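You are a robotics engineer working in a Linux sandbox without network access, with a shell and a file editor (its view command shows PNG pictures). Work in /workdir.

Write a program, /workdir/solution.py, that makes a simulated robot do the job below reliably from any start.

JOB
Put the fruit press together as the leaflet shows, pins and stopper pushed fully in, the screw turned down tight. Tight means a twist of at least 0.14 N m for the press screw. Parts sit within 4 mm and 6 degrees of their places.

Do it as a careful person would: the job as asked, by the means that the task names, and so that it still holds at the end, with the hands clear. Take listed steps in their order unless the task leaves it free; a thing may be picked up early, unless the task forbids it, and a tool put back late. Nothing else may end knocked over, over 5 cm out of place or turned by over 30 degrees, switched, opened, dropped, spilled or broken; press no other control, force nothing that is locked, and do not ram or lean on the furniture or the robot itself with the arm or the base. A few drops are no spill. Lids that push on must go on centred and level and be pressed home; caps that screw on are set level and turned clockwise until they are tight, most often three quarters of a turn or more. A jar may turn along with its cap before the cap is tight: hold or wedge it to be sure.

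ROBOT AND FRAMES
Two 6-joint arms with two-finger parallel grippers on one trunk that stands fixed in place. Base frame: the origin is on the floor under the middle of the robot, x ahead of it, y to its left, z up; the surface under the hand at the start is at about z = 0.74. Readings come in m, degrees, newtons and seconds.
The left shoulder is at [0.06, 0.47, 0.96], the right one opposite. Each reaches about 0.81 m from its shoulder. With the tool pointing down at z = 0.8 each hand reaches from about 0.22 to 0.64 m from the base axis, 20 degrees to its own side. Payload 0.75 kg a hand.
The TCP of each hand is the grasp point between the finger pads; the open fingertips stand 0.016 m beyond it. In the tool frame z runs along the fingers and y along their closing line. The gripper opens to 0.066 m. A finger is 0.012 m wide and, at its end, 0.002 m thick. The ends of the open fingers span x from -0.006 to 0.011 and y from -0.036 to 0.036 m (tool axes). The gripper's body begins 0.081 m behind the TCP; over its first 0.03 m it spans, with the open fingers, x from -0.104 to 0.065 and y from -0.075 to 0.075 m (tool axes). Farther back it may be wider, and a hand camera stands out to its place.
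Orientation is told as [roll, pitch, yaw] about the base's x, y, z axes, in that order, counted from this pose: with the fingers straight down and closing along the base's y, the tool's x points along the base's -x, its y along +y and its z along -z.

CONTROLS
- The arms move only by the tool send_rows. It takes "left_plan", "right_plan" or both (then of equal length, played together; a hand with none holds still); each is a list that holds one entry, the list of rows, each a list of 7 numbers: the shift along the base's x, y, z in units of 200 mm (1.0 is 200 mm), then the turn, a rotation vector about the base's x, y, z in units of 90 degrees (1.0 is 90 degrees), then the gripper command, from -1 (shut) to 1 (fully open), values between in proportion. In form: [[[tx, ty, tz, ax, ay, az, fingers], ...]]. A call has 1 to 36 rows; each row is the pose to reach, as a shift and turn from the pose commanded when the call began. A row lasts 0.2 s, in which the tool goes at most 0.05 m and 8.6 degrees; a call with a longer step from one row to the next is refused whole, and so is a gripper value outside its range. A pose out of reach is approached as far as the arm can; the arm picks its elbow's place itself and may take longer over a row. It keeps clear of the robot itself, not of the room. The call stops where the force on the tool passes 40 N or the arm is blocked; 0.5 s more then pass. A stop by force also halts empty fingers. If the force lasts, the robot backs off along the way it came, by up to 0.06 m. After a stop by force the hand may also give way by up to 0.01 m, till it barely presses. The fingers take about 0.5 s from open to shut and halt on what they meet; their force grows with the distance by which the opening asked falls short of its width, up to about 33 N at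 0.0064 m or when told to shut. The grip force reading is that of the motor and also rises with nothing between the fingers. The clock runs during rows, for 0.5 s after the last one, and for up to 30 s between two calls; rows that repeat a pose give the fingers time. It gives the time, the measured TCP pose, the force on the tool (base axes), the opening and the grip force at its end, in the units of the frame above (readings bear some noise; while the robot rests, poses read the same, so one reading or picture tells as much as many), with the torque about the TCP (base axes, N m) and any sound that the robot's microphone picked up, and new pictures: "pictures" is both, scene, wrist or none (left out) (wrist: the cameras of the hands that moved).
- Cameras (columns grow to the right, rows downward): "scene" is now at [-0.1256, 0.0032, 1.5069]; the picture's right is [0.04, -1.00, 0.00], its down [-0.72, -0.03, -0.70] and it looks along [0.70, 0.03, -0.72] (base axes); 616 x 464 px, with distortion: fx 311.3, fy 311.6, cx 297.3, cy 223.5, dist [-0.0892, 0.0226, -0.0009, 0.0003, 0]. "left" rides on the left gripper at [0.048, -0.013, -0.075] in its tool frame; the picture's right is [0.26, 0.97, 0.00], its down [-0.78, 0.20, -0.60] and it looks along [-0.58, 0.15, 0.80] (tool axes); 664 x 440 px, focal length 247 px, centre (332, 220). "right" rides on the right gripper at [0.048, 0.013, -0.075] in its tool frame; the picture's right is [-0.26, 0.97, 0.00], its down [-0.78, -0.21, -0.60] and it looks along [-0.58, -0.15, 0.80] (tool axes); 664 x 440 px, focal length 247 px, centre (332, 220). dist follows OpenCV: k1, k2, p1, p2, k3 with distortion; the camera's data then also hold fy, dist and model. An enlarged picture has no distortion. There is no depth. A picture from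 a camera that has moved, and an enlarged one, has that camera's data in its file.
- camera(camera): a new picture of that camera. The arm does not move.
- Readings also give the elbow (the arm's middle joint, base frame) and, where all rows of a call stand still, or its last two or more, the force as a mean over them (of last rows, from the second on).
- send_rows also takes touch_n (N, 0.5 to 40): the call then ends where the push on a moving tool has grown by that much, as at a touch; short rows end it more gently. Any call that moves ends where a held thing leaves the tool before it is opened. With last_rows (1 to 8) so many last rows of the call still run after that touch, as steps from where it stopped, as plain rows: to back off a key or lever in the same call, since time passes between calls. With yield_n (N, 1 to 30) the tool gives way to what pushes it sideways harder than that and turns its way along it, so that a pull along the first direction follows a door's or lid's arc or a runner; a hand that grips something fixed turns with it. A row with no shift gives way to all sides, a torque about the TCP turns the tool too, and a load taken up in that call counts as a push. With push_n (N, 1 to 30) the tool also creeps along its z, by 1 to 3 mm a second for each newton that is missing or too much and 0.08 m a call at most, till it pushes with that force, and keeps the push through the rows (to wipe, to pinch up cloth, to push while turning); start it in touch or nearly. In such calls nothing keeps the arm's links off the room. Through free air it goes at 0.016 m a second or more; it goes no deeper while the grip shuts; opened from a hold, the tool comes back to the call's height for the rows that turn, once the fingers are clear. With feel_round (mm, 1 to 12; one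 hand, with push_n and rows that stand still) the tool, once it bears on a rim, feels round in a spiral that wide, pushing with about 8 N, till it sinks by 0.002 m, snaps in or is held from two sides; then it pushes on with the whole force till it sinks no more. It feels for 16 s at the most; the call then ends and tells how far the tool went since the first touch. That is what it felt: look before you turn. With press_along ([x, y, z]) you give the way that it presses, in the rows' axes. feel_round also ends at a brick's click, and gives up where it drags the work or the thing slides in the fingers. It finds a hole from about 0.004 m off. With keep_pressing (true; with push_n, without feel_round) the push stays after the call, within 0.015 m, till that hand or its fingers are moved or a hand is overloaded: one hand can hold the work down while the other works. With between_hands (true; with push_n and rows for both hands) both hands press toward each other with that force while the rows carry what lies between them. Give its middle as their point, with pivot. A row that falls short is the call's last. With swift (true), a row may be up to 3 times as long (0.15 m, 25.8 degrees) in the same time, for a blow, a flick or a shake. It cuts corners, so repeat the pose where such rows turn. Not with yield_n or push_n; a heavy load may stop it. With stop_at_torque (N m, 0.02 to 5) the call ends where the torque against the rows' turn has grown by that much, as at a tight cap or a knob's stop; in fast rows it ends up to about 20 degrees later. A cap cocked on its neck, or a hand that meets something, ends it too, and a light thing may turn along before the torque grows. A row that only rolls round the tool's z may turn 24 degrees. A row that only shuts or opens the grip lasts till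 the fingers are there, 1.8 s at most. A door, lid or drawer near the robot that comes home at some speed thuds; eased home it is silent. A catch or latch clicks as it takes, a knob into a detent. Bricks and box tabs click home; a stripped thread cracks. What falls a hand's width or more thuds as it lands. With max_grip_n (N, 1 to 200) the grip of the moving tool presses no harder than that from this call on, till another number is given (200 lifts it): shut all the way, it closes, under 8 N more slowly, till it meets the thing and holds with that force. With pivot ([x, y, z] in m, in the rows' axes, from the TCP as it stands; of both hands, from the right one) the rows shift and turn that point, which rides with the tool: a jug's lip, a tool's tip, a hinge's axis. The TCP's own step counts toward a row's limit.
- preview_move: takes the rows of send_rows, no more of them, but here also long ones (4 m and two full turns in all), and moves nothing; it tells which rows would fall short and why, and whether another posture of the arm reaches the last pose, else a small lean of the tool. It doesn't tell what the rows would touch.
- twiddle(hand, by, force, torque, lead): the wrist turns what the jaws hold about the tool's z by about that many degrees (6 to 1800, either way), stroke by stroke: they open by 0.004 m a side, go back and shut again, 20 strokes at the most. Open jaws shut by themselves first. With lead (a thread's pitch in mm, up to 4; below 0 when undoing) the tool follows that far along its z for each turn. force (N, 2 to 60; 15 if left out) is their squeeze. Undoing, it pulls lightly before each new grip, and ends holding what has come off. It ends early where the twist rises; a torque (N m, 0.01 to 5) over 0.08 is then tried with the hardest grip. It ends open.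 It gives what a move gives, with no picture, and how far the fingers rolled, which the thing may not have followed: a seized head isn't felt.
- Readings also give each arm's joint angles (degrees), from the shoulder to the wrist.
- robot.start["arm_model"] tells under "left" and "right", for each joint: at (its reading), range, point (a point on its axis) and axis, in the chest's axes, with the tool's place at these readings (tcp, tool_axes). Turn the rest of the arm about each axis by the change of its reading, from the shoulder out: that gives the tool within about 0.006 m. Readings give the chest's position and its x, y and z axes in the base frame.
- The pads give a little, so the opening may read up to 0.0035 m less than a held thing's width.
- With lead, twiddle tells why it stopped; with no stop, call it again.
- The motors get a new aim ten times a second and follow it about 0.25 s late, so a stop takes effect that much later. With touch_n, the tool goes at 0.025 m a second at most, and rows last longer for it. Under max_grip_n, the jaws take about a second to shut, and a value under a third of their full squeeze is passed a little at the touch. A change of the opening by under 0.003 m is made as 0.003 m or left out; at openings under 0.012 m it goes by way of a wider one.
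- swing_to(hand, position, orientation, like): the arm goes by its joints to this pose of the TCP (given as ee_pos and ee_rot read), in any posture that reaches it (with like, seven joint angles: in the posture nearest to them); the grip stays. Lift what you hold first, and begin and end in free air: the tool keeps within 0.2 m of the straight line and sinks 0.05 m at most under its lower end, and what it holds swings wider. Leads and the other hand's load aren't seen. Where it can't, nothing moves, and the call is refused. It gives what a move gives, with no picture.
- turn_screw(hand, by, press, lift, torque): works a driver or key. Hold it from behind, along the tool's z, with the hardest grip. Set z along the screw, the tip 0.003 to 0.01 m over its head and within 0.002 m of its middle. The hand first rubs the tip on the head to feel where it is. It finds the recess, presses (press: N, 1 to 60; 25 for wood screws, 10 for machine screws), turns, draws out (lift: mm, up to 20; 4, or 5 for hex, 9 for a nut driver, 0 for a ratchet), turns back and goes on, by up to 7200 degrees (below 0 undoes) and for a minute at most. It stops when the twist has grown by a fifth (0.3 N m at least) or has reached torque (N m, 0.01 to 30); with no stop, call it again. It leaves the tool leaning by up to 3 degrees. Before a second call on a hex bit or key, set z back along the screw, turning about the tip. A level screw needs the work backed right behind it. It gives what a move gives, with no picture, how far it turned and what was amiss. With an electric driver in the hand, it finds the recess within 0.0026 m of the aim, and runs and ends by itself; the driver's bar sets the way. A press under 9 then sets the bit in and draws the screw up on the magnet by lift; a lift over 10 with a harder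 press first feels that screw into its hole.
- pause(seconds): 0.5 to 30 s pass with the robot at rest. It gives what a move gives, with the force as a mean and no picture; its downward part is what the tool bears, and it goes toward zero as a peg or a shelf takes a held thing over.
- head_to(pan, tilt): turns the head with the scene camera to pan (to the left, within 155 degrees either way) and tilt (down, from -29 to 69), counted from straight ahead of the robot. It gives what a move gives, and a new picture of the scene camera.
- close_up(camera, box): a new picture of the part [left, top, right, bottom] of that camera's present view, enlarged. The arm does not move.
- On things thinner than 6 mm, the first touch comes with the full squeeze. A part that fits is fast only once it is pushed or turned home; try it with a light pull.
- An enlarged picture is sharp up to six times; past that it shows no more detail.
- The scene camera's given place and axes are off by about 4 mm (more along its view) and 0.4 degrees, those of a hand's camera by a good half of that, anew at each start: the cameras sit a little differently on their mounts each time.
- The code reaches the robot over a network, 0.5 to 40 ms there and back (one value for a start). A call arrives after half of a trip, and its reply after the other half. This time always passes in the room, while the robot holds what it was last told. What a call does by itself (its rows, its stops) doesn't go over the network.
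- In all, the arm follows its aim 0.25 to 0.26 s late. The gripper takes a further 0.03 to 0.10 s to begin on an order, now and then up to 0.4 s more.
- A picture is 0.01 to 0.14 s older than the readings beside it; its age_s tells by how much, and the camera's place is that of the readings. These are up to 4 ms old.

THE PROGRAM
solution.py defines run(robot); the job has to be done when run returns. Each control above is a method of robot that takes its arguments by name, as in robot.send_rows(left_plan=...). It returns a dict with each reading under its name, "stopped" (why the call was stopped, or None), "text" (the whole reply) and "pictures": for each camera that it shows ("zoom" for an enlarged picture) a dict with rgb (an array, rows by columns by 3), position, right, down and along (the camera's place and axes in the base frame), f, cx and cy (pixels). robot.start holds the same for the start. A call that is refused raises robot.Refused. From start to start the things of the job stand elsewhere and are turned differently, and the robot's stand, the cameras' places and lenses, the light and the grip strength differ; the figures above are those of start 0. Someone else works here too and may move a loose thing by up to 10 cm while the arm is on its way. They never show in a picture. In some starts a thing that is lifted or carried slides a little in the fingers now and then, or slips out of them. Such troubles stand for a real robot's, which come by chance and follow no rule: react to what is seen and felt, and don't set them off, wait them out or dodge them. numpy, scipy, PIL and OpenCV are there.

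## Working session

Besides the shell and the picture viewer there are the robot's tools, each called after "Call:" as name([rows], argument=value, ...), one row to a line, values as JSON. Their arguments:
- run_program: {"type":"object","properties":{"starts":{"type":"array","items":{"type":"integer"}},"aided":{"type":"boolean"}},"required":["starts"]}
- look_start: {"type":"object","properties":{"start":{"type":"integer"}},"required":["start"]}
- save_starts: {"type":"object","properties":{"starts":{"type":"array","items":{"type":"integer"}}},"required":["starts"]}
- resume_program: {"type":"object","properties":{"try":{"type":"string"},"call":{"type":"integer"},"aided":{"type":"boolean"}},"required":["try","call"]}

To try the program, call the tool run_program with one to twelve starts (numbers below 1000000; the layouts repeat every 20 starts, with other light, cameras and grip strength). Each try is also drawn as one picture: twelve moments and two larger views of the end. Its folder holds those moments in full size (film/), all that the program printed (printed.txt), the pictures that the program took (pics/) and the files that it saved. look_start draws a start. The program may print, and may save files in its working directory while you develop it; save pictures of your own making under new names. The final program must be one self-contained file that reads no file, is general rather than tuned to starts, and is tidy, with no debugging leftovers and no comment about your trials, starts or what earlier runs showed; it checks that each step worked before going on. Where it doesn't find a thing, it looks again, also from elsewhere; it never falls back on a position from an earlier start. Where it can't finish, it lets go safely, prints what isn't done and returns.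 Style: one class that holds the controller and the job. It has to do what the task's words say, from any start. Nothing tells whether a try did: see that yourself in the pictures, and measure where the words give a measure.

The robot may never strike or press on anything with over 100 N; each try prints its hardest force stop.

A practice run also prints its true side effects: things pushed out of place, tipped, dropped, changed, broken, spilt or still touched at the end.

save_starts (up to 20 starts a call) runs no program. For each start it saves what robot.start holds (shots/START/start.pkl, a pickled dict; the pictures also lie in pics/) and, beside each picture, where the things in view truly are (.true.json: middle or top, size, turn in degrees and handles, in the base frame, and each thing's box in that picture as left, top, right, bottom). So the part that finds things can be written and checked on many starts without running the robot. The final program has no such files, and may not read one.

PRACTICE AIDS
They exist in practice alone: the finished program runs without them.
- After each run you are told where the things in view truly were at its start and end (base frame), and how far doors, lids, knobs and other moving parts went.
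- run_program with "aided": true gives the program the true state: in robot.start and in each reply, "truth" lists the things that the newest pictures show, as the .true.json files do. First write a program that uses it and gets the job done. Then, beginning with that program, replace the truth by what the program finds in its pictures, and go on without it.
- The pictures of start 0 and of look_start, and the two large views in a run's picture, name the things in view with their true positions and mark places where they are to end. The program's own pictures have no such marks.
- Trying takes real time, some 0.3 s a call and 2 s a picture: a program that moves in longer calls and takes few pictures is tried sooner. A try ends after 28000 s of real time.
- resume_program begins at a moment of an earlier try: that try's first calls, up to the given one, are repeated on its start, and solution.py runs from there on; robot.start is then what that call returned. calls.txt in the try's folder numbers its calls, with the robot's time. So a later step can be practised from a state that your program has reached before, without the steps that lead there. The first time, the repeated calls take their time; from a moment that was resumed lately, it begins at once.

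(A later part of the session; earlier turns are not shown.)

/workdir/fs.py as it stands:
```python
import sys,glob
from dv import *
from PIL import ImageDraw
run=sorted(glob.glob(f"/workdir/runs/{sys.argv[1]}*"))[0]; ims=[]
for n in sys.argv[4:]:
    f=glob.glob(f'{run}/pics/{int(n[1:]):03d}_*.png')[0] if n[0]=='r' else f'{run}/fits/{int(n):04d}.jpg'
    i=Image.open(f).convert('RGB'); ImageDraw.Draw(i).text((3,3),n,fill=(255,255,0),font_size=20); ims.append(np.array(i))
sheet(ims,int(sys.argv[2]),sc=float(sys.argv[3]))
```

```bash
cd /workdir; for d in runs/056_*; do echo "== $d"; grep -E "Mishap|STOP|short |Not done|Error|TimeUp|shove |recognise|match|TO |>> |MARK|spot" $d/out.txt | cut -c1-150; done
```

```text
== runs/056_start119
== MARK ready 44 t 100.4 cpu 46
44 >> yoke right 0.0 [  0.    0.  211.6] [-0.42  0.91 -0.  ] 0.0
81 << seat yoke right share 0.85 short -0.4 aside 0.8 lean 0.1
== MARK yoke 81 t 156.9 cpu 56
81 TO pin 1 [0.22 0.04 0.75] [-0.5   0.87  0.  ] 1.884
== MARK hidden 101 t 225.5 cpu 92
113 match pin 1 0.572 [0.22 0.04 0.75] [-0.45  0.89 -0.06]
120 recognise pin 1 0.749 0.25/1 0.74/59 0.00/0 [0.22 0.04 0.75] [-0.5   0.87  0.  ]
120 >> pin 1 left 14.109 [ -9.08  -0.   -31.21] [0.94 0.   0.34] 2.3
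164 << seat pin 1 None share 0.81 short 1.1 aside 0.5 lean 5.0
== MARK pin 1 164 t 320.4 cpu 120
164 TO wide hoop [0.26 0.03 0.74] [0. 0. 1.] 0.0
== MARK hidden 182 t 356.5 cpu 126
194 match wide hoop 0.376 [0.74 0.21 0.82] [0. 0. 1.]
200 recognise wide hoop 0.227 0.27/41 0.17/246 0.28/185 [0.74 0.21 0.82] [-0.01 -0.02  1.  ]
200 match wide hoop 0.354 [0.69 0.18 0.83] [0. 0. 1.]
208 recognise wide hoop 0.214 0.22/172 0.15/230 0.29/151 [0.69 0.18 0.83] [ 0.03 -0.01  1.  ]
208 match wide hoop 0.351 [0.67 0.22 0.85] [0. 0. 1.]
217 recognise wide hoop 0.232 0.29/187 0.16/218 0.27/117 [0.68 0.22 0.84] [-0.04 -0.01  1.  ]
223 match wide hoop 0.623 [0.7  0.09 0.79] [0.57 0.01 0.82]
230 recognise wide hoop 0.417 0.82/171 0.09/232 0.45/113 [0.71 0.09 0.79] [0.63 0.   0.77]
230 match wide hoop 0.622 [0.71 0.01 0.79] [ 0.59 -0.    0.81]
238 recognise wide hoop 0.591 0.77/102 0.75/189 0.25/151 [0.71 0.01 0.79] [0.65 0.   0.76]
238 TO wide hoop [0.47 0.24 0.74] [0. 0. 1.] inf
Mishap: no grasp serves for the wide hoop
255 recognise wide hoop 0.577 0.76/105 0.74/200 0.21/152 [0.71 0.01 0.79] [0.65 0.   0.76]
260 match wide hoop 0.321 [0.84 0.07 0.74] [0. 0. 1.]
260 match wide hoop 0.321 [0.84 0.1  0.74] [0. 0. 1.]
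260 match wide hoop 0.317 [0.85 0.09 0.74] [0. 0. 1.]
263 match wide hoop 0.649 [0.71 0.09 0.78] [0.59 0.01 0.81]
270 recognise wide hoop 0.355 0.68/169 0.07/236 0.45/119 [0.71 0.09 0.79] [0.63 0.   0.77]
270 match wide hoop 0.595 [0.7  0.08 0.79] [0.58 0.01 0.81]
279 recognise wide hoop 0.389 0.80/182 0.07/238 0.39/122 [0.71 0.09 0.79] [0.63 0.   0.77]
279 match wide hoop 0.488 [0.88 0.06 0.79] [0.48 0.06 0.88]
289 recognise wide hoop 0.575 0.27/175 0.66/216 0.65/217 0.64/215 [0.88 0.06 0.79] [0.48 0.   0.88]
== MARK ready 289 t 580.8 cpu 264
295 TO wide hoop [0.47 0.24 0.74] [0. 0. 1.] inf
Mishap: no grasp serves for the wide hoop
== MARK ready 301 t 580.8 cpu 266
307 TO wide hoop [0.47 0.24 0.74] [0. 0. 1.] inf
Mishap: no grasp serves for the wide hoop
== runs/056_start122
== MARK ready 49 t 98.0 cpu 47
49 >> yoke right 0.0 [  0.    0.  211.6] [-0.42  0.91 -0.  ] 0.0
85 << seat yoke right share 0.88 short -0.3 aside 0.9 lean 0.1
== MARK yoke 85 t 153.7 cpu 56
85 TO pin 1 [ 0.23 -0.07  0.75] [-0.26 -0.97  0.  ] 4.871
== MARK hidden 108 t 214.8 cpu 77
120 match pin 1 0.511 [ 0.26 -0.03  0.75] [0.69 0.73 0.02]
127 recognise pin 1 0.275 0.30/57 0.24/59 0.00/0 [ 0.26 -0.03  0.75] [0.74 0.67 0.01]
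127 match pin 1 0.507 [ 0.25 -0.03  0.75] [0.26 0.96 0.02]
136 recognise pin 1 0.674 0.68/54 0.64/60 0.00/0 [ 0.23 -0.07  0.75] [-0.25 -0.97  0.05]
136 spot [ 0.39 -0.    0.75] [1. 0. 0.] 5.015 6.409
161 >> pin 1 left 1.59 [-11.59   0.   -24.32] [0.94 0.   0.34] 0.5
Mishap: the pin 1 is not where it was
180 match pin 1 0.701 [0.41 0.05 0.75] [-0.23  0.97  0.02]
186 recognise pin 1 0.727 0.53/45 0.73/57 0.81/59 [0.41 0.05 0.75] [-0.23  0.97  0.  ]
== MARK ready 186 t 386.4 cpu 159
190 spot [ 0.39 -0.    0.75] [1. 0. 0.] 2.112 3.505
217 >> pin 1 left 1.628 [-11.59   0.   -24.32] [0.94 0.   0.34] 0.5
261 << seat pin 1 None share 0.81 short 1.3 aside 0.8 lean 5.1
== MARK pin 1 261 t 533.1 cpu 206
261 TO wide hoop [0.26 0.04 0.74] [0. 0. 1.] 0.0
== MARK hidden 280 t 573.1 cpu 211
292 match wide hoop 0.403 [0.74 0.16 0.78] [0. 0. 1.]
299 recognise wide hoop 0.261 0.31/176 0.13/235 0.36/200 [0.75 0.16 0.78] [-0.   -0.01  1.  ]
299 match wide hoop 0.401 [0.74 0.19 0.78] [0. 0. 1.]
307 recognise wide hoop 0.282 0.20/12 0.20/229 0.38/187 [0.73 0.19 0.79] [-0.05  0.03  1.  ]
307 match wide hoop 0.397 [0.75 0.19 0.78] [0. 0. 1.]
315 recognise wide hoop 0.298 0.35/170 0.19/245 0.38/205 [0.75 0.19 0.78] [-0.    0.02  1.  ]
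321 match wide hoop 0.513 [0.67 0.01 0.81] [ 0.59 -0.    0.8 ]
328 recognise wide hoop 0.244 0.32/147 0.11/232 0.36/152 [0.67 0.01 0.81] [ 0.59 -0.05  0.81]
328 match wide hoop 0.483 [0.71 0.01 0.78] [0.64 0.   0.77]
337 recognise wide hoop 0.331 0.80/135 0.11/232 0.23/146 [0.71 0.01 0.79] [ 0.63 -0.    0.77]
337 match wide hoop 0.466 [0.69 0.01 0.8 ] [0.59 0.01 0.81]
345 recognise wide hoop 0.551 0.83/82 0.64/180 0.26/145 [0.69 0.01 0.8 ] [ 0.65 -0.    0.76]
345 TO wide hoop [0.4  0.18 0.74] [0. 0. 1.] inf
Mishap: no grasp serves for the wide hoop
362 recognise wide hoop 0.563 0.76/94 0.67/177 0.28/145 [0.7  0.01 0.8 ] [ 0.65 -0.    0.76]
== MARK ready 362 t 734.1 cpu 288
379 recognise wide hoop 0.555 0.84/91 0.65/170 0.24/148 [0.7  0.01 0.8 ] [ 0.65 -0.    0.76]
384 match wide hoop 0.389 [0.83 0.15 0.74] [0. 0. 1.]
391 recognise wide hoop 0.264 0.30/155 0.25/250 0.24/186 [0.83 0.15 0.74] [-0.08  0.04  1.  ]
391 match wide hoop 0.389 [0.82 0.17 0.74] [0. 0. 1.]
400 recognise wide hoop 0.26 0.37/168 0.25/249 0.16/161 [0.82 0.17 0.74] [ 0.   -0.07  1.  ]
400 match wide hoop 0.382 [0.86 0.14 0.74] [0. 0. 1.]
409 recognise wide hoop 0.211 0.34/123 0.15/250 0.20/240 [0.86 0.15 0.74] [0.   0.03 1.  ]
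409 TO wide hoop [0.4  0.18 0.74] [0. 0. 1.] inf
Mishap: no grasp serves for the wide hoop
424 match wide hoop 0.411 [0.76 0.17 0.77] [0. 0. 1.]
431 recognise wide hoop 0.313 0.36/175 0.21/240 0.38/198 [0.76 0.17 0.77] [-0.01 -0.02  1.  ]
431 match wide hoop 0.41 [0.73 0.19 0.78] [0. 0. 1.]
439 recognise wide hoop 0.262 0.22/15 0.23/237 0.30/194 [0.73 0.19 0.78] [ 0.02 -0.    1.  ]
439 match wide hoop 0.381 [0.8  0.17 0.74] [0. 0. 1.]
447 recognise wide hoop 0.284 0.33/170 0.28/244 0.23/179 [0.8  0.18 0.74] [-0.04 -0.06  1.  ]
453 match wide hoop 0.595 [0.81 0.2  0.78] [ 0.52 -0.02  0.85]
460 recognise wide hoop 0.292 0.27/112 0.23/242 0.38/160 [0.81 0.2  0.78] [ 0.55 -0.02  0.84]
460 match wide hoop 0.49 [0.72 0.03 0.78] [0.59 0.02 0.81]
468 recognise wide hoop 0.47 0.73/48 0.61/201 0.19/158 [0.72 0.03 0.78] [ 0.65 -0.    0.76]
468 match wide hoop 0.488 [0.81 0.18 0.78] [0.58 0.01 0.81]
476 recognise wide hoop 0.337 0.56/111 0.26/240 0.29/152 [0.81 0.18 0.78] [ 0.61 -0.02  0.79]
497 match wide hoop 0.67 [0.26 0.04 0.74] [0. 0. 1.]
504 recognise wide hoop 0.787 0.67/66 0.80/238 0.81/50 [0.26 0.04 0.74] [0.01 0.02 1.  ]
== MARK ready 504 t 999.4 cpu 415
513 TO wide hoop [0.4  0.18 0.74] [0. 0. 1.] 0.0
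    if time.process_time()-s.t0>LIMIT: raise TimeUp()
harness.TimeUp
== MARK fail 517 t 1020.5 cpu 420
== runs/056_start125
# 3 right hand out of reach, approached as far as the arm can: row 5 (row 5: joint 5 at its end (1 is at the shoulder); short by 0.021 m and 0.0 degre
== MARK ready 44 t 97.3 cpu 46
44 >> yoke right 0.0 [  0.    0.  211.6] [-0.42  0.91 -0.  ] 0.0
81 << seat yoke right share 0.80 short -0.3 aside 0.9 lean 0.1
== MARK yoke 81 t 151.2 cpu 56
81 TO pin 1 [0.22 0.   0.75] [-0.5  -0.87  0.  ] 5.722
== MARK hidden 100 t 198.1 cpu 71
112 match pin 1 0.469 [0.22 0.   0.75] [-0.19 -0.98 -0.09]
119 recognise pin 1 0.325 0.40/31 0.26/57 0.00/0 [0.23 0.05 0.75] [0.19 0.98 0.1 ]
119 match pin 1 0.409 [0.23 0.   0.75] [ 0.25 -0.97  0.04]
128 recognise pin 1 0.244 0.49/32 0.17/60 0.00/0 [0.22 0.05 0.75] [-0.27  0.96 -0.07]
128 match pin 1 0.33 [0.25 0.04 0.75] [ 0.84  0.55 -0.  ]
134 match pin 1 0.495 [0.23 0.01 0.77] [-0.05 -0.67  0.74]
141 recognise pin 1 0.199 0.36/30 0.17/50 0.00/0 [0.23 0.01 0.77] [-0.05 -0.65  0.76]
141 match pin 1 0.43 [0.23 0.03 0.75] [ 0.59  0.37 -0.72]
150 recognise pin 1 0.254 0.39/11 0.24/48 0.00/0 [0.21 0.02 0.78] [-0.61 -0.29  0.74]
150 match pin 1 0.411 [0.22 0.01 0.75] [-0.44 -0.86 -0.25]
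159 recognise pin 1 0.681 0.37/8 0.71/61 0.00/0 [0.22 0.01 0.75] [-0.5  -0.86 -0.03]
159 >> pin 1 left 1.244 [ -9.88   0.   -30.07] [0.64 0.   0.77] 0.5
199 << seat pin 1 None share 0.82 short 0.9 aside 0.7 lean 4.7
== MARK pin 1 199 t 382.4 cpu 118
199 TO wide hoop [0.26 0.07 0.74] [0. 0. 1.] 0.0
== MARK hidden 219 t 423.7 cpu 124
231 match wide hoop 0.345 [0.7  0.19 0.83] [0. 0. 1.]
231 match wide hoop 0.329 [0.73 0.24 0.83] [0. 0. 1.]
231 match wide hoop 0.326 [0.73 0.21 0.81] [0. 0. 1.]
234 match wide hoop 0.546 [ 0.71 -0.02  0.78] [ 0.59 -0.    0.81]
241 recognise wide hoop 0.319 0.35/153 0.05/230 0.68/152 [ 0.71 -0.02  0.78] [ 0.6 -0.   0.8]
241 match wide hoop 0.518 [0.71 0.01 0.78] [ 0.59 -0.01  0.81]
250 recognise wide hoop 0.598 0.91/93 0.72/207 0.25/167 [0.71 0.01 0.78] [ 0.65 -0.    0.76]
250 TO wide hoop [0.39 0.14 0.74] [0. 0. 1.] inf
Mishap: no grasp serves for the wide hoop
267 recognise wide hoop 0.613 0.74/128 0.71/210 0.34/149 [0.71 0.01 0.79] [ 0.64 -0.    0.77]
== MARK ready 267 t 518.5 cpu 191
284 recognise wide hoop 0.637 0.85/107 0.72/208 0.35/154 [0.71 0.01 0.79] [ 0.64 -0.    0.77]
284 TO wide hoop [0.39 0.14 0.74] [0. 0. 1.] inf
Mishap: no grasp serves for the wide hoop
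== MARK ready 288 t 551.4 cpu 199
291 TO wide hoop [0.39 0.14 0.74] [0. 0. 1.] inf
Mishap: no grasp serves for the wide hoop
```

```bash
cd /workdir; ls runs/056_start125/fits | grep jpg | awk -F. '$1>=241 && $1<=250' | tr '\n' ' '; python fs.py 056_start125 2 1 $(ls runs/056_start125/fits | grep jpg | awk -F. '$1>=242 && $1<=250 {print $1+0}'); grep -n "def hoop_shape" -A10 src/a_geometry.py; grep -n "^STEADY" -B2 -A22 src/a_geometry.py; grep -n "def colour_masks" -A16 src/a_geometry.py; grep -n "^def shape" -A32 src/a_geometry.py
```

```text
0241.jpg 0244.jpg 0246.jpg 0247.jpg 0250.jpg 297:def hoop_shape(colour, outer, inner, height):
298-    rims = ring(outer, height) + ring(inner, height) + ring(outer, 0) + ring(inner, 0)
299-    return shape(colour, tube(outer, 0, height, inner) + barrel(outer, 0, height) + rims)
300-
301-
302-def yoke_shape():
303-    """The yoke stands on its origin, its legs on the x axis."""
304-    half = placed(at(98), box(9.7, 6.95, 0, 182)[:1] + frame(9.7, 6.95, 0))
305-    half += block((18, 80), (-6.95, 6.95), (200.6, 222.2))
306-    half += placed(at(87.5, 0, 201.4, pitch=45), block((-17, 17), (-6.95, 6.95), (-11, 11)))
307-    for y in (-6.95, 6.95):
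459-
460-FACING = [at(yaw=yaw) for yaw in range(-40, 41, 10)]
461:STEADY = {'stave': stances('stave', (90,), (0, 180)), 'plunger': stances('plunger', (0, 107)),
462-          'cap': stances('cap', (0, 180, 90)), 'yoke': stances('yoke', (87,), (90, -90)),
463-          'screw': stances('screw', (94,), (0, 180)),
464-          'pin': stances('pin', (90,)), 'stopper': stances('stopper', (90,)),
465-          'wide hoop': stances('wide hoop', (0,)), 'narrow hoop': stances('narrow hoop', (0,))}
466-PROPPED = {'stave': stances('stave', (10, 40, 70, 110, 140, 170), (0, 180))
467-           + stances('stave', (65, 90, 115), (90, -90)),
468-           'plunger': stances('plunger', (20, 45, 70, 90, 125)), 'cap': stances('cap', (30, 60, 120, 150)),
469-           'yoke': stances('yoke', (15, 40, 65, 110), (90, 60, 120)),
470-           'screw': stances('screw', (20, 45, 70, 94, 120), (0, 45, 90, 135)),
471-           'pin': stances('pin', (0, 45, 70, 110, 135)), 'stopper': stances('stopper', (0, 45, 70, 110, 135)),
472-           'wide hoop': stances('wide hoop', (15, 35, 60, 90)), 'narrow hoop': stances('narrow hoop', (15, 35, 60, 90))}
473-
474-
475-def seat(pose, depth, least, play, axis=-UP, lead=0, most=None, turns=None, snug='', tries=6):
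476-    """A place for a part, and how it goes in along the axis, in millimetres.
477-
478-    Depths count from the mouth, where the part begins to have so little play: that of the place, and the least and
479-    most for letting go. Before the mouth it may have to be led in over some way. The fingers may brush things of
480-    the snug kind.
481-    """
482-    most = min(depth, least + 12) if most is None else most
483-    return Record(pose=pose, axis=axis, depth=depth * MM, least=least * MM, most=most * MM, play=play * MM,
539:def colour_masks(rgb):
540-    """Where a picture is red, where it has the warm colour of wood or brass, and where that of brass alone."""
541-    red, green, blue = np.log(cv2.blur(rgb, (3, 3)) + 6.0).transpose(2, 0, 1)
542-    redness, yellowness = red - green, green - blue
543-    return {'any': np.ones(red.shape, bool), 'red': (redness > 0.62) & (yellowness < 0.45),
544-            'warm': (redness + yellowness > 0.25) & (yellowness > 0.16) & (redness < 0.3 + yellowness),
545-            'brass': (redness > -0.1) & (yellowness > 0.45 + 0.6 * redness)}
546-
547-
548-def edge_distances(rgb, gate):
549-    """For eight directions, the distance of each pixel from an edge of that direction within the gate."""
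550-    smooth = cv2.GaussianBlur(16 * np.sqrt(rgb.astype(np.float32)), (0, 0), 1.0)
551-    across, down = (cv2.Sobel(smooth, -1, *order) for order in ((1, 0), (0, 1)))
552-    best = (across ** 2 + down ** 2).argmax(axis=2)[..., None]
553-    across, down = (np.take_along_axis(slope, best, 2)[..., 0] for slope in (across, down))
554-    edges = cv2.Canny((4 * across).astype(np.int16), (4 * down).astype(np.int16), 45, 80, L2gradient=True)
555-    rows, columns = np.nonzero((edges > 0) & gate)
222:def shape(colour, features, tint=None, tinted=None):
223-    """Gather features into arrays: edges, outlines, solids, points on the solids and points within them.
224-
225-    All edges border on the colour. The first so many solids have the tint, which is that colour unless given.
226-    """
227-    edges = [(carry(pose, data[0]), data[1] @ pose[:3, :3].T) for kind, pose, data in features if kind == 'edge']
228-    solids = [(pose, data) for kind, pose, data in features if kind == 'solid']
229-    skin, core = [], []
230-    for pose, (x, y, z, bore, is_round) in solids:
231-        ticks = [np.linspace(-half, half, int(half / 0.007) + 2) for half in (x, y, z)]
232-        if is_round:
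233-            angle = np.linspace(0, 2 * np.pi, int(x / 0.002) + 6, endpoint=False)
234-            skin.append(carry(pose, np.array([(x * np.cos(a), x * np.sin(a), h) for a in angle for h in ticks[2]])))
235-        else:
236-            grid = np.stack(np.meshgrid(*ticks), axis=-1).reshape(-1, 3)
237-            skin.append(carry(pose, grid[(abs(abs(grid) - (x, y, z)) < 1e-9).sum(axis=1) >= 2]))
238-        reach = (x + bore) / 2 / x if bore > 0 else 0.6
239-        star = np.array([(1, 0, 0.6), (-1, 0, 0.6), (0, 1, -0.6), (0, -1, -0.6)]) * (reach * x, reach * y, z)
240-        core.append(carry(pose, star))
241-    return Record(colour=colour, tint=tint or colour,
242-                  barrels=[(pose, data) for kind, pose, data in features if kind == 'barrel'],
243-                  points=np.concatenate([edge[0] for edge in edges] + [np.zeros((0, 3))]),
244-                  steps=np.concatenate([edge[1] for edge in edges] + [np.zeros((0, 3))]),
245-                  frames=np.array([pose for pose, _ in solids]), sizes=np.array([size for _, size in solids]),
246-                  skin=np.concatenate(skin), core=np.concatenate(core[:tinted]))
247-
248-
249-PLATFORM, SLOT_FLOOR, SOCKET_TOP, SOCKET_FLOOR = 36.1, 24.1, 74, 24
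250-STAVE_RADIUS, STAVE_SHOULDER, STAVE_TOP = 60.8, 87.8, 115
251-CAP_TOP, BAR_HEIGHT, FINGERTIP = 179, 98, np.array([3.6, 0, 15.3])
252-LEAD, CRANK, TIGHTENING_FORCE = 0.008, 0.04, 10
253-SPOUT = at(-152.9, 0, 32.2, pitch=90)
254-PIN_HOLES = [at(-12.5, y, 60.4, pitch=90) for y in (-98, 98)]
```

View /workdir/tmp/m.png

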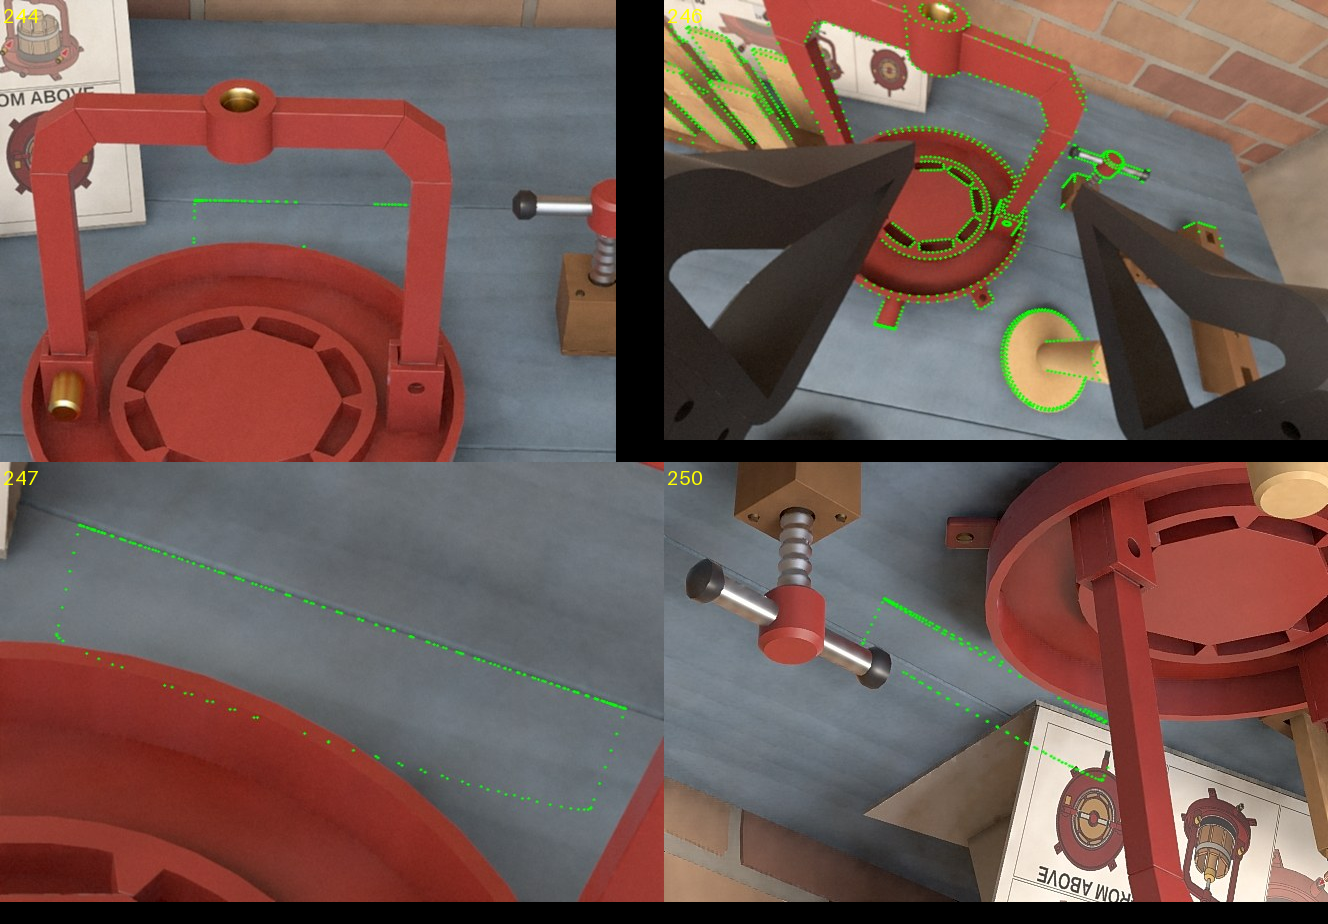

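```bash
cd /workdir; ls; wc -l src/*.py
```

```text
__pycache__
build.sh
cp.py
dv.py
ed.py
ex_core.py
fs.py
g3.py
g5.py
g_base.py
geo.py
harness.py
ins.py
lg.py
mk.py
mont.py
mv.py
off.py
old
p1.py
p2.py
p3.py
p4.py
p5.py
p6.py
pc.py
pics
press.py
r.sh
runs
rv.py
shots
sm.sh
solution.py
sr.py
src
st.py
start0
sv.py
tmp
util.py
   587 src/a_geometry.py
   258 src/b_vision.py
   155 src/c_search.py
   329 src/d_motion.py
   184 src/e_survey.py
   476 src/f_handling.py
   399 src/g_job.py
  2388 total
```

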